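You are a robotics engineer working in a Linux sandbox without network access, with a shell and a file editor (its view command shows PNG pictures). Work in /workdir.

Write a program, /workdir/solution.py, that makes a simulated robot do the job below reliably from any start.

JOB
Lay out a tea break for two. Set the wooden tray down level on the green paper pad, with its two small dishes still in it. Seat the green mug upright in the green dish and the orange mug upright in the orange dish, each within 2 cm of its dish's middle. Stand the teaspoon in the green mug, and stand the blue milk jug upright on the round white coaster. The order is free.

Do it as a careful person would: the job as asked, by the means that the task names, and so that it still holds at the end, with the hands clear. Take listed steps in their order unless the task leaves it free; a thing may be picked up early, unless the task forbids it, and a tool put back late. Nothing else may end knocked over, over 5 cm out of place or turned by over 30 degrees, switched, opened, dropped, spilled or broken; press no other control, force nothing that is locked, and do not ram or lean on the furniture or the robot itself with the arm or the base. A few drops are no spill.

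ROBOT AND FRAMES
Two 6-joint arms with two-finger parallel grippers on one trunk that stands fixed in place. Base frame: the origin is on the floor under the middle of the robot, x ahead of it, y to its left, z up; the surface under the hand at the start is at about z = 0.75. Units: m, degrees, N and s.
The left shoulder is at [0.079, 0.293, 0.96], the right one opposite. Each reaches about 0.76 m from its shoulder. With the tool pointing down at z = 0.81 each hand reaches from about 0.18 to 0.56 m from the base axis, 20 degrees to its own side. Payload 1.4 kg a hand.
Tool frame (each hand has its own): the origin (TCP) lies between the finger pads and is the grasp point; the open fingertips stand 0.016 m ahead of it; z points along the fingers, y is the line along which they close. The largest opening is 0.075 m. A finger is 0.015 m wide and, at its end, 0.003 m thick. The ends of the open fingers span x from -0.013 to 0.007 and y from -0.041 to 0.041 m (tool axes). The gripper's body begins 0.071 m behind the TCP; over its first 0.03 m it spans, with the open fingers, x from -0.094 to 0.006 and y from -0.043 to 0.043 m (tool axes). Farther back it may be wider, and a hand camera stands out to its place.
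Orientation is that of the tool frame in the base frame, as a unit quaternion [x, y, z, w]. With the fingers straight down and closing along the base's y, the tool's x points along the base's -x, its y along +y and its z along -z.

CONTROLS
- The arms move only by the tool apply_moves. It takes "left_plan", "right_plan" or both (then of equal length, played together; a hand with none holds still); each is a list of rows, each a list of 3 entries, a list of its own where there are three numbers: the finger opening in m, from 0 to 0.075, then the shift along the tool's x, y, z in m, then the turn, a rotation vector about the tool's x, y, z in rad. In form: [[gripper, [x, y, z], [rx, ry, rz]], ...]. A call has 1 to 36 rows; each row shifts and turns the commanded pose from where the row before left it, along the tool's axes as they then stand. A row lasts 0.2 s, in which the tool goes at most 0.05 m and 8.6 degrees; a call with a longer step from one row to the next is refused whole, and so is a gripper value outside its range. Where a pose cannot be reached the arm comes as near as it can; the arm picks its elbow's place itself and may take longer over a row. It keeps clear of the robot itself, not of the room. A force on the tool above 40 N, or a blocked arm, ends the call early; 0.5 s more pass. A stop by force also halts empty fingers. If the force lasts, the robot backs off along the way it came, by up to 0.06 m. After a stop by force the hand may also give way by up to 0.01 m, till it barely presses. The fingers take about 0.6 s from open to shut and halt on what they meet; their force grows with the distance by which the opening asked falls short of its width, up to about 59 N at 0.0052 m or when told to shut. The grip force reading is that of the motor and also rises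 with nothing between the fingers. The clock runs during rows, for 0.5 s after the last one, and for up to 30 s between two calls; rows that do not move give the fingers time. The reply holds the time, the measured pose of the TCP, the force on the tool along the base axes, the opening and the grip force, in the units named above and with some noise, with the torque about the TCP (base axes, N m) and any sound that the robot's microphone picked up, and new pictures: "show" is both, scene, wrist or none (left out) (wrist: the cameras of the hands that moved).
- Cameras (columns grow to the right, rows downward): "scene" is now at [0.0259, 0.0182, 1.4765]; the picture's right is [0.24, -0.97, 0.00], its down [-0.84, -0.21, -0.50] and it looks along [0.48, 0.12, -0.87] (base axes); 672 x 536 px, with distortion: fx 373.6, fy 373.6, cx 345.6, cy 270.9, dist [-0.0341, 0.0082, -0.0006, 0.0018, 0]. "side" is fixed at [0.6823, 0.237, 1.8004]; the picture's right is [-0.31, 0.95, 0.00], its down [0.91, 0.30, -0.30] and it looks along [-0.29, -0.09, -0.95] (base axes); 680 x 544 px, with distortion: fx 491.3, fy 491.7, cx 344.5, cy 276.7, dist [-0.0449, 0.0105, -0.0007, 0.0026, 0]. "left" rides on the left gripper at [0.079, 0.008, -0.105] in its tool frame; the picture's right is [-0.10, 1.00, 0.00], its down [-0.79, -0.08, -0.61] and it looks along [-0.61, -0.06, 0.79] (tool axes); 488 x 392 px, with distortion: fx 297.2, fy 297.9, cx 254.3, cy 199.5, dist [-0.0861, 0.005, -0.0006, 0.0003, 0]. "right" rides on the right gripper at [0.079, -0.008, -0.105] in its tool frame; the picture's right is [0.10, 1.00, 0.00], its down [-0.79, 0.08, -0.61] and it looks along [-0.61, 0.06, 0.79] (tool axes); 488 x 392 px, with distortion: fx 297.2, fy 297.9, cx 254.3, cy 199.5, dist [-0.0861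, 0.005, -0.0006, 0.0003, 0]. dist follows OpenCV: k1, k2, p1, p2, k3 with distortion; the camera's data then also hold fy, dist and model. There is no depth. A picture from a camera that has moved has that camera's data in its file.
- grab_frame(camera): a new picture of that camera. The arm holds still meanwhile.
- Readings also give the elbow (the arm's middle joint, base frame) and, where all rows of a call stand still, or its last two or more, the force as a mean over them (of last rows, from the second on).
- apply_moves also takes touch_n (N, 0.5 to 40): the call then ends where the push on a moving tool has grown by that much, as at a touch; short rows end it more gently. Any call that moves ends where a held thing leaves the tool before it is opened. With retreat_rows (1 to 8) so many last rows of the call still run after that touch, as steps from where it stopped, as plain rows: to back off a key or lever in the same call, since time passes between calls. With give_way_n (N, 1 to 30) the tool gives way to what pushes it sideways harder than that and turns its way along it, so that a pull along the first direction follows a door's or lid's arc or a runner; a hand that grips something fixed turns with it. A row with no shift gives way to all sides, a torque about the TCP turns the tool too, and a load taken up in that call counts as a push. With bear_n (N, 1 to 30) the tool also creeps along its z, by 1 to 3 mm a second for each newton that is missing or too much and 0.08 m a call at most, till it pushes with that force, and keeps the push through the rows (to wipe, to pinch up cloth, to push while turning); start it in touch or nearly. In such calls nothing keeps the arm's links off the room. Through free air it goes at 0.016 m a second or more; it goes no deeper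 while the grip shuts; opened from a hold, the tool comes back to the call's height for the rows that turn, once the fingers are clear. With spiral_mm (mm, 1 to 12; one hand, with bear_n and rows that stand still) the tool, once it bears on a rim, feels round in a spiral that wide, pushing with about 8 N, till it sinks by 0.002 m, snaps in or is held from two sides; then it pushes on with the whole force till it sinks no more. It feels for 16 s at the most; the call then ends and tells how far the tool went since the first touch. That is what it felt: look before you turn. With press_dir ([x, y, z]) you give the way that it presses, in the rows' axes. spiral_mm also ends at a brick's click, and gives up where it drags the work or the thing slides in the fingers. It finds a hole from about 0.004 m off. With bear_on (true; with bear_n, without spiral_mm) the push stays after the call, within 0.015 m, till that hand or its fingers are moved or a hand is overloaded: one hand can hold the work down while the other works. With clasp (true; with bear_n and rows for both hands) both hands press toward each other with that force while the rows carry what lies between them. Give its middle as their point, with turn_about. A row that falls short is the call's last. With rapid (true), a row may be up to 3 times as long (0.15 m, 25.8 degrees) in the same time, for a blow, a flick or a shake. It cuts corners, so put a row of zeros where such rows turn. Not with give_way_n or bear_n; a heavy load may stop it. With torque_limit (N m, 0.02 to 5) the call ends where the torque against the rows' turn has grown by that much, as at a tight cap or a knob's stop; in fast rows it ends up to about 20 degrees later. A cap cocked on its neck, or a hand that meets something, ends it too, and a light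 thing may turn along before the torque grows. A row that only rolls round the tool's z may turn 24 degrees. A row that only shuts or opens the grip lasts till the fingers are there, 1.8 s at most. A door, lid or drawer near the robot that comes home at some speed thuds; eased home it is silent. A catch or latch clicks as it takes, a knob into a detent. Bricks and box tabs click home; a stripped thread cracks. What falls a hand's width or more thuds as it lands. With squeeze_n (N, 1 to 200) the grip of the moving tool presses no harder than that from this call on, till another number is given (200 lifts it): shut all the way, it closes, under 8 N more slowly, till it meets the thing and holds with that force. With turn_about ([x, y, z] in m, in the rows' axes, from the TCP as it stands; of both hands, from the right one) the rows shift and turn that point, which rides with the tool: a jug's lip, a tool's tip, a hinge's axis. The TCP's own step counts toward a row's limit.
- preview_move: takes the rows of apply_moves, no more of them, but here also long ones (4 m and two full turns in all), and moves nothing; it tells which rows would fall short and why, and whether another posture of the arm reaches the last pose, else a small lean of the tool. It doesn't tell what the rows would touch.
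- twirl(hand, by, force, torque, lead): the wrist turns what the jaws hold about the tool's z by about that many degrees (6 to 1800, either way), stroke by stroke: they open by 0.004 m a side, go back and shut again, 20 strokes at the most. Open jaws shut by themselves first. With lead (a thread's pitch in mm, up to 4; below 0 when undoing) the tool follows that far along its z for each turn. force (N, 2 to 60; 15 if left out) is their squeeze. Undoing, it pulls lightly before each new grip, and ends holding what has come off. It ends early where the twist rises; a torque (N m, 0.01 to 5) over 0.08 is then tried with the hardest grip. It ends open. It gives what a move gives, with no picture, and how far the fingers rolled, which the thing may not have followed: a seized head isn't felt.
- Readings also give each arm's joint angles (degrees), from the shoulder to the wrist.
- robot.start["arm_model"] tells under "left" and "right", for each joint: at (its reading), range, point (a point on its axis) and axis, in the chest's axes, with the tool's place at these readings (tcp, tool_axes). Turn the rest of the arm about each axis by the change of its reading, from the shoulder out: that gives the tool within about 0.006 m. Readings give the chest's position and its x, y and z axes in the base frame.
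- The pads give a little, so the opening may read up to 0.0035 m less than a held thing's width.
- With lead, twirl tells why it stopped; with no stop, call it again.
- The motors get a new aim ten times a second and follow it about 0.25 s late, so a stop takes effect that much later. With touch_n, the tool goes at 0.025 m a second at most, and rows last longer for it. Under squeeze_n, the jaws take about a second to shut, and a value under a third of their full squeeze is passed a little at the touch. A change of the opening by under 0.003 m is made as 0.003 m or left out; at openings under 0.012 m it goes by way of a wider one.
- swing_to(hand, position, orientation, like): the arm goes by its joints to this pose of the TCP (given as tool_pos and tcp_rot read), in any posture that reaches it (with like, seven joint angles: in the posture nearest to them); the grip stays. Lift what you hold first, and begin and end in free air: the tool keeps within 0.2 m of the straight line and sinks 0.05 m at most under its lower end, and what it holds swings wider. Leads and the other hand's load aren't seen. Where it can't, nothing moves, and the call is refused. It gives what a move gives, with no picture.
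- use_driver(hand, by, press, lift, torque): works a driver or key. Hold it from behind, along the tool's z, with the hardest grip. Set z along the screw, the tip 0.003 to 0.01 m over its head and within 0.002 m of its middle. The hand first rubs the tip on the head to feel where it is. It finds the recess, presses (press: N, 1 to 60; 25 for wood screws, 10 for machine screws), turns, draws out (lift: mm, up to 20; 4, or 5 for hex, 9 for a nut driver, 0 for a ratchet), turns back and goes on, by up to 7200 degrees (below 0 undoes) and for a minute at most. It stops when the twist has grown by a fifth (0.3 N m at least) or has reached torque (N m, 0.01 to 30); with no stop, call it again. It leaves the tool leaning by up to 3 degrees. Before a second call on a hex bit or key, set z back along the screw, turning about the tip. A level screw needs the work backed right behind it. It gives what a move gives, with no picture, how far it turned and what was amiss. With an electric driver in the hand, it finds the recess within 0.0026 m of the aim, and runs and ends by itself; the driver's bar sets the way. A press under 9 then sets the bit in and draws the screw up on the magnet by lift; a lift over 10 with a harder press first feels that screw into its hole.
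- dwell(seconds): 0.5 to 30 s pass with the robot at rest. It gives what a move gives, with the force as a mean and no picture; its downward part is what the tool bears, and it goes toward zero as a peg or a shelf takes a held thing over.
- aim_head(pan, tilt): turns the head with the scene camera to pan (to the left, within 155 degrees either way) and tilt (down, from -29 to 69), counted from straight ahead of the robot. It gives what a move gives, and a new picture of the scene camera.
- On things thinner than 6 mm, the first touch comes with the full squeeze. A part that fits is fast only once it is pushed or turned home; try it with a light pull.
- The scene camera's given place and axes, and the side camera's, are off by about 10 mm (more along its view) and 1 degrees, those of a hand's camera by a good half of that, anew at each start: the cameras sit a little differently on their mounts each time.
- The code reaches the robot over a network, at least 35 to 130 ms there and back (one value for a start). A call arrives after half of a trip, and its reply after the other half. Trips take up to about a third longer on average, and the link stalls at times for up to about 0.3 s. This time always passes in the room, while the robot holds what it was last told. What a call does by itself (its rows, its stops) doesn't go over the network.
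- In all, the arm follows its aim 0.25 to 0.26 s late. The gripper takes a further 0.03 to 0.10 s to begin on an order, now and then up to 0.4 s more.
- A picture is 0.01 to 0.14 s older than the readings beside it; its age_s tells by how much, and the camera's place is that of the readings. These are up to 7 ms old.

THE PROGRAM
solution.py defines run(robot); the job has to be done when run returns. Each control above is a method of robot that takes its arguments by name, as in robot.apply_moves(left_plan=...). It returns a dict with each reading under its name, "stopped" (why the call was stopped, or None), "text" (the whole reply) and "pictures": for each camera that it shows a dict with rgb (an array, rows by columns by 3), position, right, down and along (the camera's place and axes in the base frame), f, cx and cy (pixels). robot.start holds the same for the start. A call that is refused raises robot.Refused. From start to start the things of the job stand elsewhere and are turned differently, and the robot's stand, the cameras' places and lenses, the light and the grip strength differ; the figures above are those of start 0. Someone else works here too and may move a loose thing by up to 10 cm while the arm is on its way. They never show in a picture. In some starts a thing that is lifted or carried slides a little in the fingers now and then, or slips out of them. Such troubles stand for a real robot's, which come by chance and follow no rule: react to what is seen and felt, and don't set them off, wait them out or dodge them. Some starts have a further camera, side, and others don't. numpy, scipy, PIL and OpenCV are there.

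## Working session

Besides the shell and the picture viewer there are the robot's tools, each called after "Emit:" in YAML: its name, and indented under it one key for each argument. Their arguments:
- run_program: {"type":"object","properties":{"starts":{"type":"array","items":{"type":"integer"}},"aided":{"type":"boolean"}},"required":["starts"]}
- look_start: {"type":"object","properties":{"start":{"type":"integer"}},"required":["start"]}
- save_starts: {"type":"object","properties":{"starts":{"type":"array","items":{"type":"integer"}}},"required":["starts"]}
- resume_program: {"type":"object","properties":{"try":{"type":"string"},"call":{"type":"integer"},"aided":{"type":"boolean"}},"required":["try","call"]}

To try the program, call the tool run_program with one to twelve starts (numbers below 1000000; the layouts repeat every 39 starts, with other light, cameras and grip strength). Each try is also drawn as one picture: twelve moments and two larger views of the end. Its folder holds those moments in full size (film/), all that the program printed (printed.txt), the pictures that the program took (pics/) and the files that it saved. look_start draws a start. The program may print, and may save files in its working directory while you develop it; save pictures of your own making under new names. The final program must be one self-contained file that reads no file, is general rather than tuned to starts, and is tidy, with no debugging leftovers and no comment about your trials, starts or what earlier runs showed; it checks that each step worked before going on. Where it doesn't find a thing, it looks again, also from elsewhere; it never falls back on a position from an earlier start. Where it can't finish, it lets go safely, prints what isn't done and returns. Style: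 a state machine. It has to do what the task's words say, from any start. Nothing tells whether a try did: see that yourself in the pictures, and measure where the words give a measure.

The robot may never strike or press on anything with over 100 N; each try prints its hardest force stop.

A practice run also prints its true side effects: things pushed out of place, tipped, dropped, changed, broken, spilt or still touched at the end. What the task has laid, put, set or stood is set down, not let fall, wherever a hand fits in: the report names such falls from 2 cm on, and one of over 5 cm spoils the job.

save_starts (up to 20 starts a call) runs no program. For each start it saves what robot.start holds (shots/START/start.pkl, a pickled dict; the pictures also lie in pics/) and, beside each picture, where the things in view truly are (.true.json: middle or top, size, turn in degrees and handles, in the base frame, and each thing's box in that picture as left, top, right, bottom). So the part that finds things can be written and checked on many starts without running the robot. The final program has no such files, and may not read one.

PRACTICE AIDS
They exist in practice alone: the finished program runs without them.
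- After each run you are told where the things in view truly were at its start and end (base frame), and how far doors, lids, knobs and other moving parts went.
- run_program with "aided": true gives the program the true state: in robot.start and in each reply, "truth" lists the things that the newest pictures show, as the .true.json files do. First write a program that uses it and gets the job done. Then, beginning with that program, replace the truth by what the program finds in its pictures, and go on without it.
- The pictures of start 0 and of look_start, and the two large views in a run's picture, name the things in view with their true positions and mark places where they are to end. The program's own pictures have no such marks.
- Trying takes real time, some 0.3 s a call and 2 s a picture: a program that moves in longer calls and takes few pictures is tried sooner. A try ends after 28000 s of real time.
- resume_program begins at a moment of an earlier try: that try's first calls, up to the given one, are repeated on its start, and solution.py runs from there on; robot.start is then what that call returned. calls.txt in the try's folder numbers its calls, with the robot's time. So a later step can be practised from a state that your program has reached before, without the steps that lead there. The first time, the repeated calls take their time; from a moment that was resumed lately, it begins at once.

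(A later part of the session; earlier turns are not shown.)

```bash
cd /workdir && cat prog/d_planner.py
```

```text
# ---------------------------------------------------------------- planning

ROBOT_PLATE = (np.eye(4), [(0, *PLATE_HALF, 0.01, TABLE, PLATE_TOP + 0.005)])
PARKED = {side: joints_for(side, shift(0.25, 0.52 * sign, 1.02) @ pointing(45 * sign, 10))
          for side, sign in zip(SIDES, (1, -1))}
LOOKOUTS = [(side, shift(*ARM_BASE[side]) @ turn("z", swing * sign) @ shift(0.24, 0, 0.05) @ pointing(0))
            for swing in (0, 95, -40, 45) for side, sign in zip(SIDES, (1, -1))]
FULL_SQUEEZE = 200


@dataclass
class Grip:
    """How a kind of thing is taken."""
    opening: float   # of the fingers on the way in and out
    holding: tuple   # the openings that mean it is held
    lift: float      # how far it is raised at either end of its way
    squeeze: float = FULL_SQUEEZE


GRIPS = {"tray": Grip(0.03, (0.002, 0.016), 0.03), "green mug": Grip(0.04, (0.001, 0.016), 0.033),
         "orange mug": Grip(0.04, (0.001, 0.016), 0.033), "jug": Grip(OPEN, (0.045, 0.07), 0.025),
         "spoon": Grip(0.034, (0.0008, 0.012), 0.04, 25)}

SPOON_DROOP = 5          # allowed for in a spoon held by its end, which can only give way downwards
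SPOON_EDGEWISE = 0.004   # a narrower grip means that its stem has rolled over between the fingers
SLIDE_ROOM = 0.0075      # extra room under a carried vessel, in case it slides down between the fingers
TIP_LEAD = 0.016         # how far the fingertips stand ahead of the tool's origin


@dataclass
class Plan:
    name: str
    side: str
    grasp: np.ndarray     # the tool in the thing's frame as the fingers shut
    hold: np.ndarray      # the same once the thing has settled between them
    origin: np.ndarray    # where the thing stood
    goal: np.ndarray      # where it is to end
    final: bool           # if not, the goal is a spot from which it is easier to take
    cost: float
    drags: bool = False   # the thing is not lifted, but drawn along the table
    detours: int = 0      # how often the goal has been chosen anew on the way


def cost_of(plan):
    return plan.cost if plan else np.inf


# Each of these gives a batch of grasps, the holds that they settle into, and their costs.

def tray_grasps():
    """Pinches of a long wall near its middle, and of a short wall, where the hand can tilt to reach farther."""
    wall, along, heading, tilt, lean = grid((0, 180), (-0.012, 0, 0.012), (-90, 90), np.arange(-10, 56, 5), (0, 2, 4))
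    tips = turn("z", wall) @ shift(0.003 - TRAY_HALF[0], along, TRAY_FLOOR + 0.007)
    hold = pointing(heading, tilt) @ shift(z=-TIP_LEAD)
    long_walls = tips @ turn("y", -lean) @ hold, tips @ hold, 0.25 * lean + 40 * abs(along) + (tilt / 45) ** 2
    wall, along, heading, tilt = grid((-1, 1), np.arange(-0.05, 0.021, 0.005), (0, 180), np.arange(20, 56, 5))
    tips = shift(along, wall * (TRAY_HALF[1] - 0.003), TRAY_FLOOR + 0.005 + 0.005 * np.sin(np.radians(tilt)))
    hold = turn("z", heading) @ tips @ pointing(0, tilt) @ shift(z=-TIP_LEAD)
    short_walls = hold, hold, 1.5 + ((along - 0.01) / 0.035) ** 2 + ((tilt - 40) / 30) ** 2
    return tuple(map(np.concatenate, zip(long_walls, short_walls)))


def mug_grasps():
    """Pinches of the rim, away from the handle. The most slanted ones serve a mug that lies on its side."""
    around, heading, tilt = grid(np.arange(45, 316, 15), (-90, 90), np.arange(-10, 71, 10))
    rim = turn("z", around) @ shift(MUG_RADIUS - 0.002, 0, MUG_HEIGHT - 0.012 + 0.006 * ramp(tilt, 50, 70))
    grasp = rim @ pointing(heading, tilt) @ shift(0.005)
    return grasp, grasp, (tilt / 30) ** 2 + 0.4 * (abs(wrap(around)) < 60)


def jug_grasps():
    """Grasps across the neck, between spout and handle."""
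    off, end, tilt = grid(np.arange(-50, 51, 10), (0, 180), np.arange(20, 81, 5))
    grasp = shift(z=0.085 + 0.008 * ramp(tilt, 60, 80)) @ pointing(end + off, tilt) @ shift(0.003, 0, 0.002)
    cost = 1.2 * (off / 50) ** 4 + ((tilt - 55) / 35) ** 2
    return grasp, grasp, cost


def spoon_grasps():
    """Fingertip pinches across the stem: square ones near its end, and any at its arch, which stands higher."""
    tilts = np.arange(-40, 51, 10)
    at_end = grid((-0.096, -0.086), (0, 180), 0, tilts, 0)
    at_arch = grid((-0.064, -0.05), (0, 180), np.arange(-60, 61, 15), tilts, (-20, -12, -6, 0, 6, 12, 20))
    along, heading, skew, tilt, lean = np.hstack([at_end, at_arch])
    tips = transform(pointing(0, tilt, lean), [(x, y, 0) for x in (0.0054, -0.008) for y in (-0.006, 0.006)])
    seat = shift(along, 0, 0.001 - tips[..., 2].min(1))
    hold = pointing(heading, tilt, lean) @ shift(z=-TIP_LEAD)
    cost = (skew / 22) ** 2 + (lean / 8) ** 2 + 0.6 * (tilt / 45) ** 2
    cost += 0.2 * (along == -0.096) + 0.8 * (along == -0.05)
    droop = -SPOON_DROOP * (along < -0.08)
    return seat @ turn("z", skew) @ hold, seat @ turn("y", droop) @ hold, cost


def spoon_presses():
    """The shut fingertips set on the bowl or on the end of the stem. Rolled on its side, the hand reaches farther."""
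    along, heading, tilt, roll = grid((0, SPOON_END + 0.012), np.arange(0, 360, 10), (40, 45, 50, 55),
                                      (-75, -50, 0, 50, 75))
    attitude = pointing(heading, tilt) @ turn("z", roll)
    corners = transform(attitude, [(x, y, TIP_LEAD) for x in (0.0054, -0.008) for y in (-0.003, 0.003)])
    lowest = corners[np.arange(len(corners)), corners[..., 2].argmin(1)]
    x, y, _ = ((lowest + corners.mean(1)) / 2).T
    press = shift(along - x, -y, 0.004 - lowest[:, 2]) @ attitude
    return press, press, 1.0 * (along != 0) + (tilt / 50) ** 2 + 0.5 * (roll / 75) ** 2


GRASPS = {"tray": tray_grasps(), "green mug": mug_grasps(), "orange mug": mug_grasps(), "jug": jug_grasps(),
          "spoon": spoon_grasps()}


def sound_grasps(name):
    """The grasps that will do for a thing's final move; the spoon only goes into the mug if it is held by its end."""
    fingertips = GRASPS[name][1] @ shift(z=TIP_LEAD)
    return [values[(fingertips[:, 0, 3] < -0.08) | (name != "spoon")] for values in GRASPS[name]]


def nearest_solid(points, radii, obstacles):
    """The least distance from each set of balls to the obstacles."""
    least = np.full(points.shape[:-2], 1.0)
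    for pose, solids in obstacles:
        x, y, z = np.moveaxis((points - pose[:3, 3]) @ pose[:3, :3], -1, 0)
        for middle, half_x, half_y, rounding, bottom, top in solids:
            dx, dy = abs(x - middle) - half_x, abs(y) - half_y
            flat = np.hypot(np.maximum(dx, 0), np.maximum(dy, 0)) + np.minimum(np.maximum(dx, dy), 0) - rounding
            tall = np.maximum(z - top, bottom - z)
            gap = np.hypot(np.maximum(flat, 0), np.maximum(tall, 0)) + np.minimum(np.maximum(flat, tall), 0)
            least = np.minimum(least, (gap - radii).min(-1))
    return least


def above_table(points, radii):
    return (points[..., 2] - radii).min(-1) - TABLE


def placed_balls(*sets):
    points = np.concatenate([transform(pose, balls[:, :3]) for pose, balls in sets], -2)
    return points, np.concatenate([balls[:, 3] for _, balls in sets])


def standoff(side, tool, back=0.075, up=0.03):
    """The pose in easy reach that is nearest to one behind and above a grasp."""
    straightest = np.minimum(reaching(side, tool)[..., 2], BENT)
    return tool_pose(side, reaching(side, shift(z=up) @ tool @ shift(z=-back), straightest))


def line(side, start, end, by_joints=False):
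    """Joint angles along a straight way of the tool, or of the joints."""
    first, last = reaching(side, np.array([start, end]))
    count = 2 + int(max(distance(start, end) / 0.015, abs(last - first).max() / 4))
    if by_joints:
        return np.linspace(first, last, count)
    step = step_between(start, end)
    poses = np.array([start @ nudge(step * t) for t in np.linspace(0, 1, count)])
    return reaching(side, poses, min(first[2], last[2], BENT))


def high_ways(side, start, end):
    """The direct way, then ways that go up, across and down, ever higher."""
    top = max(start[2, 3], end[2, 3])
    raised = [[standoff(side, pose, 0, top + rise - pose[2, 3]) for pose in (start, end)]
              for rise in (0, 0.02, 0.04, 0.07, 0.1, 0.14, 0.2)]
    for (first, last), by_joints in product([(start, end), *raised], (False, True)):
        yield np.vstack([line(side, start, first), line(side, first, last, by_joints), line(side, last, end)])


def level_ways(side, start, end, height):
    """Tool poses at one height between two poses, straight and bowed to all sides, each with how far it is bowed."""
    bows = (0, -0.05, 0.05, -0.11, 0.11)
    for by_joints in (False, True):
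        straight = tool_pose(side, line(side, at_height(start, height), at_height(end, height), by_joints))
        bulge = np.sin(np.linspace(0, np.pi, len(straight)))
        for x, y in product(bows, bows):
            yield at_height(shift(x * bulge, y * bulge) @ straight, height), np.hypot(x, y)


class Planner:
    """Picks the hand, the grasp and the goal that cost least, and finds ways that keep clear of things."""

    def __init__(self, scene, ignored=()):
        self.scene, self.ignored = scene, ignored
        self.failed = []   # plans that came to nothing

    def dislike(self, name, grasps):
        """A cost for grasps that are like those that failed."""
        marks = [(0, 0, TIP_LEAD), (0, 0, -0.03), (0.03, 0, 0)]
        apart = (transform(grasps, marks) - transform(plan.grasp, marks) for plan in self.failed if plan.name == name)
        return sum(np.exp(-np.linalg.norm(offsets, axis=2).mean(1) / 0.015) for offsets in apart)

    def obstacles(self, *without):
        names = [name for name in self.scene.known() if name not in without + self.ignored]
        return [(self.scene.pose(name), SHAPES[name].solids) for name in names] + [ROBOT_PLATE]

    def clearance(self, side, joints, gap, target=None, carried=False):
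        """The room round the arm. The fingers may touch the target, and so may the rest of the arm if it is carried."""
        links = link_poses(side, joints)
        moving = with_contents(target) if carried else ()
        points, radii = placed_balls((links[-1], PALM_BALLS), *[(links[i], balls) for i, balls in LINK_BALLS.items()])
        room = np.minimum(nearest_solid(points, radii, self.obstacles(*moving)), above_table(points, radii))
        points, radii = placed_balls((links[-1], finger_balls(gap)))
        if target in VESSELS:
            room = np.minimum(room, above_table(points, radii))
        beside = self.obstacles(target, *moving, "pad", "coaster") if target else self.obstacles()
        return np.minimum(room, nearest_solid(points, radii, beside))

    def thing_clearance(self, name, poses, *without):
        return nearest_solid(*placed_balls((poses, SKINS[name])), self.obstacles(*with_contents(name), *without))

    def station_cost(self, side, name, tools, carried):
        """How awkward it is to take or leave a thing with these tool poses; infinite if it cannot be done."""
        grip, flat = GRIPS[name], tools.reshape(-1, 4, 4)
        joints, lifted = joints_for(side, flat), joints_for(side, shift(z=grip.lift) @ flat)
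        room = np.minimum(joint_room(joints), joint_room(lifted) + 3)
        cost = np.full(len(flat), np.inf)
        usable = np.flatnonzero(room > 0)
        for part in np.array_split(usable, 1 + len(usable) // 2000):
            behind = joints_for(side, standoff(side, flat[part], 0.05, 0.01))
            clear = np.minimum(self.clearance(side, joints[part], grip.opening, name, carried),
                               self.clearance(side, behind, grip.opening, name, carried))
            cost[part] = np.where(clear > 0.002, 2 * np.exp(-room[part] / 10) + 4 * np.exp(-clear / 0.01), np.inf)
        cost += ramp(np.minimum(joints[:, 2], lifted[:, 2]), BENT + 5, BENT - 10)
        return cost.reshape(tools.shape[:-2])

    def goals(self, name):
        """The poses in which a thing may end, and what each costs."""
        if name in DISHES:
            return self.mug_goals(name)
        return {"tray": self.tray_goals, "jug": self.jug_goals, "spoon": self.spoon_goals}[name]()

    def tray_goals(self):
        quarter, skew, along = grid((0, 90, 180, 270), (-20, -10, 0, 10, 20), (-0.03, -0.015, 0, 0.015, 0.03))
        goals = levelled(self.scene.pose("pad"), TABLE + PAD_HEIGHT) @ shift(0, along) @ turn("z", quarter + skew)
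        swing = wrap(yaw_of(goals) - yaw_of(self.scene.pose("tray")))
        cost = (swing / 50) ** 2 + (skew / 12) ** 2 + (along / 0.018) ** 2 + 0.5 * (skew != 0)
        return goals, cost + self.crowding("tray", goals, "pad")

    def mug_goals(self, name):
        """In the dish, with the handle away from the other dish."""
        dish = self.scene.pose(DISHES[name])
        goals = levelled(dish, dish[2, 3] + DISH_SEAT) @ turn("z", np.arange(0, 360, 10)) @ shift(-0.003)
        cost = self.crowding(name, goals, "pad", *with_contents("tray"), *DISHES)
        for other in set(DISHES.values()) & set(self.scene.known()) - {DISHES[name]}:
            handle_gap = distance(goals @ shift(0.07, 0, -DISH_SEAT), self.scene.pose(other)) - MUG_RADIUS
            cost += 4 * np.exp(-(handle_gap - 0.01) / 0.015)
        return goals, cost

    def jug_goals(self):
        """In the coaster's middle, or a little nearer to the robot."""
        off, towards, yaw = grid((0, 0.006, 0.012, 0.018), (150, 180, 210), np.arange(0, 360, 6))
        middle = shift(*self.scene.pose("coaster")[:2, 3], TABLE + COASTER_HEIGHT)
        goals = middle @ turn("z", towards) @ shift(off) @ turn("z", yaw)
        return goals, (off / 0.01) ** 2 + self.crowding("jug", goals, "coaster")

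    def spoon_goals(self):
        """Upright or nearly so, with the tip just above the mug's floor."""
        towards, lean, roll = grid(np.arange(0, 360, 30), (0, 9, 18), np.arange(0, 360, 15))
        once = (lean > 0) | (towards == 0)
        towards, lean, roll = towards[once], lean[once], roll[once]
        tip = turn("z", towards) @ shift(-0.018 * np.tan(np.radians(lean)), 0, MUG_FLOOR + 0.006)
        goals = shift(*self.scene.pose("green mug")[:3, 3]) @ tip @ turn("y", lean) @ turn("z", roll) @ SPOON_UPRIGHT
        return goals, (lean / 18) ** 2

    def crowding(self, name, poses, *without):
        clear = self.thing_clearance(name, poses, *without)
        return np.where(clear > 0, 3 * np.exp(-np.maximum(clear, 0) / 0.008), np.inf)

    def finishing_costs(self, side, name, holds, goals, goal_costs):
        """For each hold, the best of the goals and its cost."""
        usable = np.flatnonzero(np.isfinite(goal_costs))
        if not len(usable) or not len(holds):
            return np.zeros(len(holds), int), np.full(len(holds), np.inf)
        costs = self.station_cost(side, name, goals[usable] @ holds[:, None], True) + goal_costs[usable]
        return usable[costs.argmin(1)], costs.min(1)

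    def low_way_cost(self, side, name, hold, goal):
        """How tight the straight way is for a thing that is kept just above the table."""
        start = self.scene.pose(name)
        step = step_between(start, goal)
        poses = shift(z=GRIPS[name].lift) @ np.array([start @ nudge(step * t) for t in np.linspace(0.15, 0.9, 6)])
        clear = min(self.clearance(side, reaching(side, poses @ hold), 0.01, name, True).min(),
                    self.thing_clearance(name, poses, "pad").min())
        return min(4 * np.exp(-clear / 0.015), 8.0)

    def best_plan(self, name, goals, goal_costs, choices, final):
        grasps, holds, costs = choices
        best, origin = None, self.scene.pose(name)
        for side in SIDES:
            taking = costs + self.dislike(name, grasps) + self.station_cost(side, name, origin @ grasps, False)
            short = [i for i in np.argsort(taking)[:90] if np.isfinite(taking[i])]
            goal, leaving = self.finishing_costs(side, name, holds[short], goals, goal_costs)
            total = taking[short] + leaving
            if name == "tray":
                total += [self.low_way_cost(side, name, holds[i], goals[j]) for i, j in zip(short, goal)]
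            if short and total.min() < cost_of(best):
                i = total.argmin()
                best = Plan(name, side, grasps[short[i]], holds[short[i]], origin, goals[goal[i]], final, total[i])
        return best

    def free_spots(self, name):
        """Poses on the bare table near a thing, and the cost of getting there."""
        x, y, yaw = grid(np.arange(0.32, 0.63, 0.06), np.arange(-0.56, 0.57, 0.07), np.arange(0, 360, 30))
        spots = shift(x, y, TABLE) @ turn("z", yaw)
        spots = spots[distance(spots, self.scene.pose(name)) < 0.4]
        spots = spots[(self.thing_clearance(name, spots) > 0.03) & self.scene.is_bare(spots, 0.07)]
        return spots, 3 * distance(spots, self.scene.pose(name))

    def handy_spots(self, name):
        """Free spots, with the cost of finishing the thing's move from each."""
        spots, away = self.free_spots(name)
        grasps, holds, costs = sound_grasps(name)
        onward = np.full(len(spots), np.inf)
        for side in SIDES:
            total = costs + self.finishing_costs(side, name, holds, *self.goals(name))[1]
            short = [i for i in np.argsort(total)[:12] if np.isfinite(total[i])]
            if short and len(spots):
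                taking = self.station_cost(side, name, spots[:, None] @ grasps[short], True)
                onward = np.minimum(onward, (taking + total[short]).min(1))
        onward += away
        best = np.argsort(onward)[:150]
        return spots[best], onward[best]

    def drag_plan(self):
        """A plan that draws the spoon nearer, along a free stretch of table."""
        length, heading = grid((0.07, 0.12), np.radians(np.arange(120, 241, 15)))
        x, y = np.multiply.outer([length * np.cos(heading), length * np.sin(heading)], (0.25, 0.5, 0.75, 1))
        ways = shift(x, y) @ self.scene.pose("spoon")
        costs = self.crowding("spoon", ways).max(1) + (length < 0.1)
        plan = self.best_plan("spoon", ways[:, -1], costs, spoon_presses(), False)
        return plan and replace(plan, drags=True)

    def plan(self, name):
        """The best way to move a thing to its goal, by way of a free spot if the direct way is poor."""
        direct = self.best_plan(name, *self.goals(name), sound_grasps(name), True)
        if name == "tray":
            return self.make_room(direct) or direct
        if cost_of(direct) < 4.5:
            return direct
        staged = self.best_plan(name, *self.handy_spots(name), GRASPS[name], False)
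        best = staged if cost_of(staged) + 1.5 < cost_of(direct) else direct
        if name == "spoon" and cost_of(best) > 8:
            return self.drag_plan() or best
        return best

    def new_goal(self, plan, final):
        """The plan for a thing in the hand: to its goal if that is asked for and in reach, else to a free spot."""
        hold = np.linalg.inv(self.scene.in_hand(plan.name))
        goals, costs = self.goals(plan.name) if final else self.free_spots(plan.name)
        (best,), (cost,) = self.finishing_costs(plan.side, plan.name, hold[None], goals, costs)
        if np.isfinite(cost):
            return replace(plan, goal=goals[best], final=final, detours=plan.detours + 1)
        return self.new_goal(plan, False) if final else replace(plan, goal=plan.origin, final=False)

    def set_aside(self, name):
        """A plan that takes a thing well away from the tray and the pad."""
        spots, costs = self.free_spots(name)
        lane = np.minimum(*(distance(spots, self.scene.pose(end)) for end in ("tray", "pad")))
        return self.best_plan(name, spots, np.where(lane > 0.3, costs, np.inf), GRASPS[name], False)

    def make_room(self, direct):
        """A plan that sets a thing aside if it stands in the tray or in its way."""
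        hindering = self.scene.mugs_in_tray()
        for names in [(name,) for name in GRIPS if name != "tray"] + [tuple(DISHES)]:
            if cost_of(direct) > 3.5 and set(names) <= set(self.scene.known()):
                without = Planner(self.scene, names)
                freed = without.best_plan("tray", *without.tray_goals(), GRASPS["tray"], True)
                hindering += names[:1] * bool(cost_of(freed) + 3 < cost_of(direct))
        return next(filter(None, map(self.set_aside, hindering)), None)

    def hazard(self, name, starts, end):
        """The lengths of straight ways, with more weight where a thing would slip out over others or near the edge."""
        legs = (end - starts)[:, :2, 3].T
        poses = (shift(*np.linspace(0, legs, 16, axis=1)) @ starts).reshape(-1, 4, 4)
        goal = ("green mug",) if name == "spoon" else ()
        low, high = (self.thing_clearance(name, at_height(poses, TABLE + rise), *goal) for rise in (0.012, 0.1))
        harm = 5 * ramp(low, 0.03, 0) + 20 * ramp(high, 0.03, 0) + 20 * ramp(self.scene.table_margin(poses), 0.08, 0.02)
        return np.hypot(*legs) * (1 + harm.reshape(16, -1).mean(0))

    def halt(self, side, name, end):
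        """A low tool pose beside the tray from which a held thing can safely be taken in, or None."""
        start, goal = self.scene.pose(name), end @ self.scene.in_hand(name)
        spare = above_table(*placed_balls((goal, SKINS[name]))) - GRIPS[name].lift
        reach, towards, lower = grid(np.arange(0.1, 0.26, 0.02), np.radians(np.arange(0, 360, 10)), (1, 0.5, 0))
        offsets = shift(reach * np.cos(towards), reach * np.sin(towards), -lower * spare)
        poses, joints = offsets @ goal, joints_for(side, offsets @ end)
        usable = (joint_room(joints) > 3) & (joints[:, 2] > BENT)
        usable &= self.room(side, within_limits(joints), 0.01, name) > 0.015
        usable &= self.thing_clearance(name, at_height(poses, TABLE + 0.012)) > 0.015
        usable &= self.scene.table_margin(poses) > 0.06
        cost = self.hazard(name, poses, start) + self.hazard(name, poses, goal) + 0.3 * (1 - lower)
        cost[~usable] = np.inf
        return offsets[cost.argmin()] @ end if cost.min() < self.hazard(name, goal[None], start)[0] + 0.5 else None

    def room(self, side, joints, gap, carried):
        """The room round the arm and what it carries."""
        clear = self.clearance(side, joints, gap, carried, bool(carried))
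        if not carried:
            return clear
        poses = tool_pose(side, joints) @ self.scene.in_hand(carried)
        floor = above_table(*placed_balls((poses, SKINS[carried])))
        return np.minimum(clear, np.minimum(floor, self.thing_clearance(carried, poses)))

    def rises_needed(self, side, tools, gap, name, wanted):
        """How far each tool pose must be raised for a carried thing to pass over what is there."""
        rises = np.arange(0, 0.17, 0.0075)
        raised = shift(z=rises[:, None] - SLIDE_ROOM) @ tools
        room = self.room(side, reaching(side, raised), gap, name)
        room[-1] = np.inf
        # Aiming at twice the room, less half of it in height, also lifts the thing where it passes close by another.
        return np.maximum(*(rises[np.argmax(room > wanted(raised, most), 0)] + 0.015 - most for most in (0.015, 0.03)))

    def low_ways(self, side, start, end, gap, name, wanted):
        """Ways that keep a vessel just above what is below it, so that a slip does little harm; the best first."""
        bottom, ways = min(start[2, 3], end[2, 3]), []
        for tools, bow in level_ways(side, start, end, bottom):
            along = np.r_[0, np.cumsum(distance(tools[1:], tools[:-1]))]
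            too_long = ways and along[-1] > ways[0][0]
            if too_long or bow and self.scene.table_margin(tools[1:-1]).min(initial=1) < 0.06:
                continue
            need = self.rises_needed(side, tools, gap, name, wanted)
            need[[0, -1]] = start[2, 3] - bottom, end[2, 3] - bottom
            height = (need - 0.6 * abs(along[:, None] - along)).max(1)
            tools = shift(z=height) @ tools
            joints = joints_for(side, tools)
            if joint_room(joints[1:-1]).min(initial=0) >= min(0, joint_room(joints[[0, -1]]).min()):
                way = np.vstack([line(side, start, tools[0]), within_limits(joints), line(side, tools[-1], end)])
                ways.append((np.diff(along) @ (1 + (height[1:] / 0.04) ** 2), way))
                ways.sort(key=lambda entry: entry[0])
        return [way for _, way in ways]

    def route(self, side, start, end, gap, carried=None):
        """Joint angles from one tool pose to another: the first way that is clear, or else the clearest."""
        at_ends = self.room(side, reaching(side, np.array([start, end])), gap, carried).min()

        def wanted(tools, most=0.014 if carried else 0.035):
            """The room asked for, which is less near the ends if those are tight themselves."""
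            return np.minimum(at_ends - 0.003 + 0.3 * np.minimum(distance(tools, start), distance(tools, end)), most)

        low = self.low_ways(side, start, end, gap, carried, wanted) if carried in VESSELS else []
        best, best_margin = None, -np.inf
        for way in chain(low, high_ways(side, start, end)):
            if abs(np.diff(way, axis=0)).max() < 12:
                margin = (self.room(side, way, gap, carried) - wanted(tool_pose(side, way))).min()
                if margin >= 0:
                    return way
                if margin > best_margin:
                    best, best_margin = way, margin
        return best
```

```bash
cd /workdir && cat prog/f_job.py
```

```text
# ---------------------------------------------------------------- the job

TRIES_PER_THING, MOST_SEARCHES, MOST_DETOURS, MOST_STOPS = 14, 2, 3, 20
HEAD_TILT = 55


class TeaBreak:
    """The state machine. Each state is a method that returns the next one, or None at the end.

    begin -> survey -> choose -> approach -> grasp -> lift -> carry -> set_down -> let_go -> survey ... -> finish
    What goes into the tray passes through bring_near before carry.
    A thing that is not seen leads to search, a failed check to back_off, and a stopped move to recover.
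    A spoon that no hand can take where it lies goes from approach to drag.
    """

    def __init__(self, robot):
        self.robot = robot
        self.scene = Scene(robot.start)
        self.planner = Planner(self.scene)
        self.arms = {side: Arm(robot, self.scene, side) for side in SIDES}
        self.pan = robot.start["head pan, tilt"][0]
        self.plan, self.seen_from_hand = None, False
        self.tries, self.vain_searches, self.stops = Counter(), Counter(), 0
        self.hindrance = {}   # what keeps a thing from its place

    # ---- helpers

    @property
    def arm(self):
        return self.arms[self.plan.side]

    @property
    def into_mug(self):
        return self.plan.name == "spoon" and self.plan.final

    @property
    def arrival_height(self):
        return MUG_HEIGHT + 0.015 if self.into_mug else GRIPS[self.plan.name].lift

    def look(self, camera, wanted=()):
        return self.scene.observe(self.robot.grab_frame(camera=camera)["pictures"][camera], camera, wanted)

    def look_ahead(self, pan):
        reply = self.robot.aim_head(pan=pan, tilt=HEAD_TILT)
        self.scene.read(reply)
        return self.scene.observe(reply["pictures"]["scene"], "scene", SHAPES)

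    def travel(self, arm, target, pace=FAST, carried=None):
        arm.trim = np.zeros(6)
        arm.follow(self.planner.route(arm.side, arm.pose, target, arm.gap if carried else arm.opening, carried), pace)

    def park(self):
        for arm in self.arms.values():
            parked = tool_pose(arm.side, PARKED[arm.side])
            if distance(arm.pose, parked) > 0.04:
                self.travel(arm, parked)

    def in_place(self, name):
        if {name, SUPPORTS[name]} & self.scene.missing:
            return False
        if name == "spoon":
            return self.scene.spoon_in_mug()
        pose = self.scene.pose(name)
        x, y = (np.linalg.inv(self.scene.pose(SUPPORTS[name])) @ pose)[:2, 3]
        if name == "tray":
            return abs(x) < 0.025 and abs(y) < 0.045 and tilt_of(pose) < 4
        return np.hypot(x, y) < (0.013 if name in DISHES else 0.024) and tilt_of(pose) < 7

    def is_held(self):
        least, most = GRIPS[self.plan.name].holding
        return least < self.arm.gap < most

    def has_rolled(self):
        return self.plan.name == "spoon" and self.arm.gap < SPOON_EDGEWISE

    def has_slid(self):
        return distance(np.linalg.inv(self.scene.in_hand(self.plan.name)), self.plan.hold) > 0.011

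    def grasp_pose(self):
        return self.scene.pose(self.plan.name) @ self.plan.grasp

    def still_fits(self, planned, must_show=True):
        """Looks from the hand, and tells whether the thing stands as the plan assumed."""
        name, side = self.plan.name, self.plan.side
        self.seen_from_hand |= name in self.look(side, [name] if must_show else [])
        step = step_between(planned, self.scene.pose(name))
        unmoved = np.linalg.norm(step[:3]) < 0.04 and np.degrees(abs(step[3:])).max() < 15
        return name not in self.scene.missing and unmoved and joint_room(joints_for(side, self.grasp_pose())) > -3

    def follow_support(self, camera):
        """Looks, and keeps the goal with what the thing is to stand on. Tells whether that was still in its place."""
        support = SUPPORTS[self.plan.name]
        before = self.scene.pose(support)
        self.look(camera, [support] if self.plan.final else [])
        moved = (self.scene.pose(support) - before)[:2, 3] * self.plan.final
        self.plan.goal = shift(*moved) @ self.plan.goal
        return np.hypot(*moved) < 0.03

    def release_pose(self, height=0.0):
        return shift(z=height) @ self.plan.goal @ np.linalg.inv(self.scene.in_hand(self.plan.name))

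    def line_up(self, height, tolerance):
        """Brings the held thing to a height above its goal. Tells whether the goal stayed in its place meanwhile."""
        for _ in range(3):
            target = self.release_pose(height)
            self.arm.go(target)
            if not self.follow_support(self.plan.side):
                return False
            self.arm.make_up_for(target)
            if distance(self.arm.pose, self.release_pose(height)) < tolerance:
                break
        return True

    # ---- states

    def begin(self):
        """A first look, past the arms. It only serves to move them aside; all things are then sought anew."""
        self.look("scene", SHAPES)
        self.scene.missing = set(SHAPES)
        return self.survey

    def survey(self):
        """Looks the table over with the arms out of the way."""
        self.park()
        self.look_ahead(self.pan)
        return self.choose

    def choose(self):
        """Plans the move of the first thing that is not in its place."""
        for name in SUPPORTS:
            if self.in_place(name):
                continue
            lost = self.scene.missing & {name, SUPPORTS[name]}
            if self.tries[name] >= TRIES_PER_THING:
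                self.hindrance[name] = "it did not come to rest there"
            elif any(self.vain_searches[thing] >= MOST_SEARCHES for thing in lost):
                self.hindrance[name] = "not found: " + ", ".join(sorted(lost))
            elif lost or self.scene.missing - set(self.vain_searches):
                return self.search
            else:
                self.plan = self.planner.plan(name)
                if self.plan:
                    self.tries[name] += 1
                    return self.approach
                self.hindrance[name] = "no hand can take it there"
        return self.finish

    def search(self):
        """Looks for missing things with the other cameras and from other places."""
        if "side" in self.robot.start["pictures"]:
            self.look("side", self.scene.missing)
        for side, lookout in LOOKOUTS:
            if self.scene.missing:
                self.travel(self.arms[side], lookout)
                self.look(side, self.scene.missing)
            if self.scene.missing:
                self.look_ahead(self.pan + (25 if side == "left" else -25))
        self.vain_searches.update(self.scene.missing)
        self.scene.unsteady |= self.scene.missing & set(VESSELS)
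        self.park()
        return self.choose

    def approach(self):
        """Brings the hand near in two stages and looks after each, since the thing may have been moved."""
        arm, planned = self.arm, self.scene.pose(self.plan.name)
        arm.opening, self.seen_from_hand = GRIPS[self.plan.name].opening, False
        self.travel(arm, standoff(arm.side, self.grasp_pose()))
        if not self.still_fits(planned):
            return self.back_off
        for _ in range(3):
            near = standoff(arm.side, self.grasp_pose(), 0.035, 0.005)
            arm.go(near)
            arm.make_up_for(near)
            if not self.still_fits(planned):
                return self.back_off
            off = distance(arm.pose, standoff(arm.side, self.grasp_pose(), 0.035, 0.005))
            if off < 0.004:
                break
        if not self.seen_from_hand or off > 0.015:
            return self.back_off
        return self.drag if self.plan.drags else self.grasp

    def drag(self):
        """Presses the shut fingertips on the spoon, and draws it along the table."""
        arm, start = self.arm, self.grasp_pose()
        arm.set_fingers(0, GRIPS["spoon"].squeeze)
        arm.go(shift(z=0.015) @ start)
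        arm.settle(shift(z=0.015) @ start)
        for pose in (start, self.plan.goal @ self.plan.grasp):
            arm.go(shift(z=-0.015) @ pose, GENTLE)
        arm.relax()
        arm.go(shift(z=0.04) @ arm.pose)
        return self.survey

    def grasp(self):
        """Slides the fingers over the thing, and shuts them once they are seen to be in place."""
        plan, arm, planned = self.plan, self.arm, self.scene.pose(self.plan.name)
        must_show = plan.name != "spoon"   # from so low down, its steel may look just like the table
        for _ in range(3):
            target = self.grasp_pose()
            arm.go(target)
            if not self.still_fits(planned, must_show) or distance(arm.pose, target) > 0.015:
                return self.back_off
            if distance(arm.pose, self.grasp_pose()) < 0.003:
                break
            arm.make_up_for(target)
        if plan.name == "spoon":
            arm.go(shift(z=-0.012) @ arm.pose, GENTLE)
        arm.set_fingers(0, GRIPS[plan.name].squeeze, rows=8)
        if not self.is_held():
            return self.back_off
        plan.origin = self.scene.pose(plan.name)
        self.scene.attach(plan.name, arm.side, np.linalg.inv(plan.hold))
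        return self.lift

    def lift(self):
        """Raises the thing a little, and puts it back if it does not stay fast between the fingers."""
        plan, arm = self.plan, self.arm
        arm.load, arm.trim = (SHAPES[plan.name].weight, self.scene.centre_in_hand(plan.name)), np.zeros(6)
        raised = shift(z=GRIPS[plan.name].lift) @ arm.pose
        arm.go(raised)
        arm.settle(raised, 0.006)
        self.look(arm.side)
        if not self.is_held():
            return self.recover
        if self.has_slid() and tilt_of(plan.origin) < 4:
            self.plan = replace(plan, goal=plan.origin, final=False)
            return self.set_down
        return self.bring_near if plan.final and plan.name in (*DISHES, "spoon") else self.carry

    def bring_near(self):
        """Takes the thing to beside the tray. It only goes on from there if the grip is still sound."""
        plan, arm = self.plan, self.arm
        halt = self.planner.halt(arm.side, plan.name, self.release_pose(self.arrival_height))
        if halt is not None and not self.has_rolled():
            self.travel(arm, halt, STEADY, plan.name)
            self.look(arm.side)
        if not self.is_held():
            return self.recover
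        if self.has_rolled() or self.has_slid() and tilt_of(plan.origin) < 4:
            self.plan = self.planner.new_goal(plan, False)
        return self.carry

    def carry(self):
        """Takes the thing to above its goal, and checks the grip and the goal there."""
        plan, arm, height = self.plan, self.arm, self.arrival_height
        self.travel(arm, self.release_pose(height), SLOW if plan.name == "tray" else STEADY, plan.name)
        arm.make_up_for(self.release_pose(height))
        unmoved = all([self.follow_support(camera) for camera in ("scene", arm.side)])
        if not self.is_held():
            return self.recover
        in_reach = joint_room(joints_for(arm.side, self.release_pose())) > -4
        if not plan.final or unmoved and in_reach and self.line_up(height, 0.008):
            return self.set_down
        self.plan = self.planner.new_goal(plan, plan.detours < MOST_DETOURS)
        return self.carry

    def set_down(self):
        """Lines the thing up just above its goal, then lowers it until it stands."""
        arm = self.arm
        if not self.line_up(0.012, 0.003):
            self.plan = self.planner.new_goal(self.plan, self.plan.detours < MOST_DETOURS)
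            return self.carry
        for depth in (0.0,) if self.into_mug else (0.004, 0.011):
            arm.go(self.release_pose(-depth), GENTLE)
            if (arm.pose - self.release_pose())[2, 3] < 0.002:
                break
        return self.let_go

    def let_go(self):
        plan, arm, scene = self.plan, self.arm, self.scene
        arm.relax()
        if self.into_mug:
            scene.lose("spoon")
        else:
            scene.detach(plan.name, plan.goal[2, 3])
        arm.set_fingers(min(arm.gap + 0.02, OPEN))
        arm.go(standoff(arm.side, arm.pose, 0.07, 0.02))
        self.look(arm.side)
        return self.survey

    def back_off(self):
        """Draws the empty hand clear, to start again from a new look."""
        arm = self.arm
        self.planner.failed.append(self.plan)
        arm.relax()
        arm.set_fingers(GRIPS[self.plan.name].opening)
        arm.go(standoff(arm.side, arm.pose, 0.04, 0.04))
        return self.survey

    def recover(self):
        """After a stop: carries on with what is still held, or looks for what has slipped out."""
        self.stops += 1
        if self.plan is None or self.stops > MOST_STOPS + 2:
            return self.survey if self.stops <= MOST_STOPS else self.finish
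        if self.scene.held(self.plan.name):
            if self.is_held():
                return self.carry if self.stops <= MOST_STOPS else self.let_go
            self.scene.lose(self.plan.name)
        return self.back_off

    def finish(self):
        for name, support in SUPPORTS.items():
            if not self.in_place(name):
                why = self.hindrance.get(name, "the arms were stopped too often")
                print(f"Not done: the {name} is not in its place at the {support} ({why}).")


def run(robot):
    job = TeaBreak(robot)
    state = job.begin
    while state:
        try:
            state = state()
        except (Stopped, robot.Refused):
            state = job.recover
```

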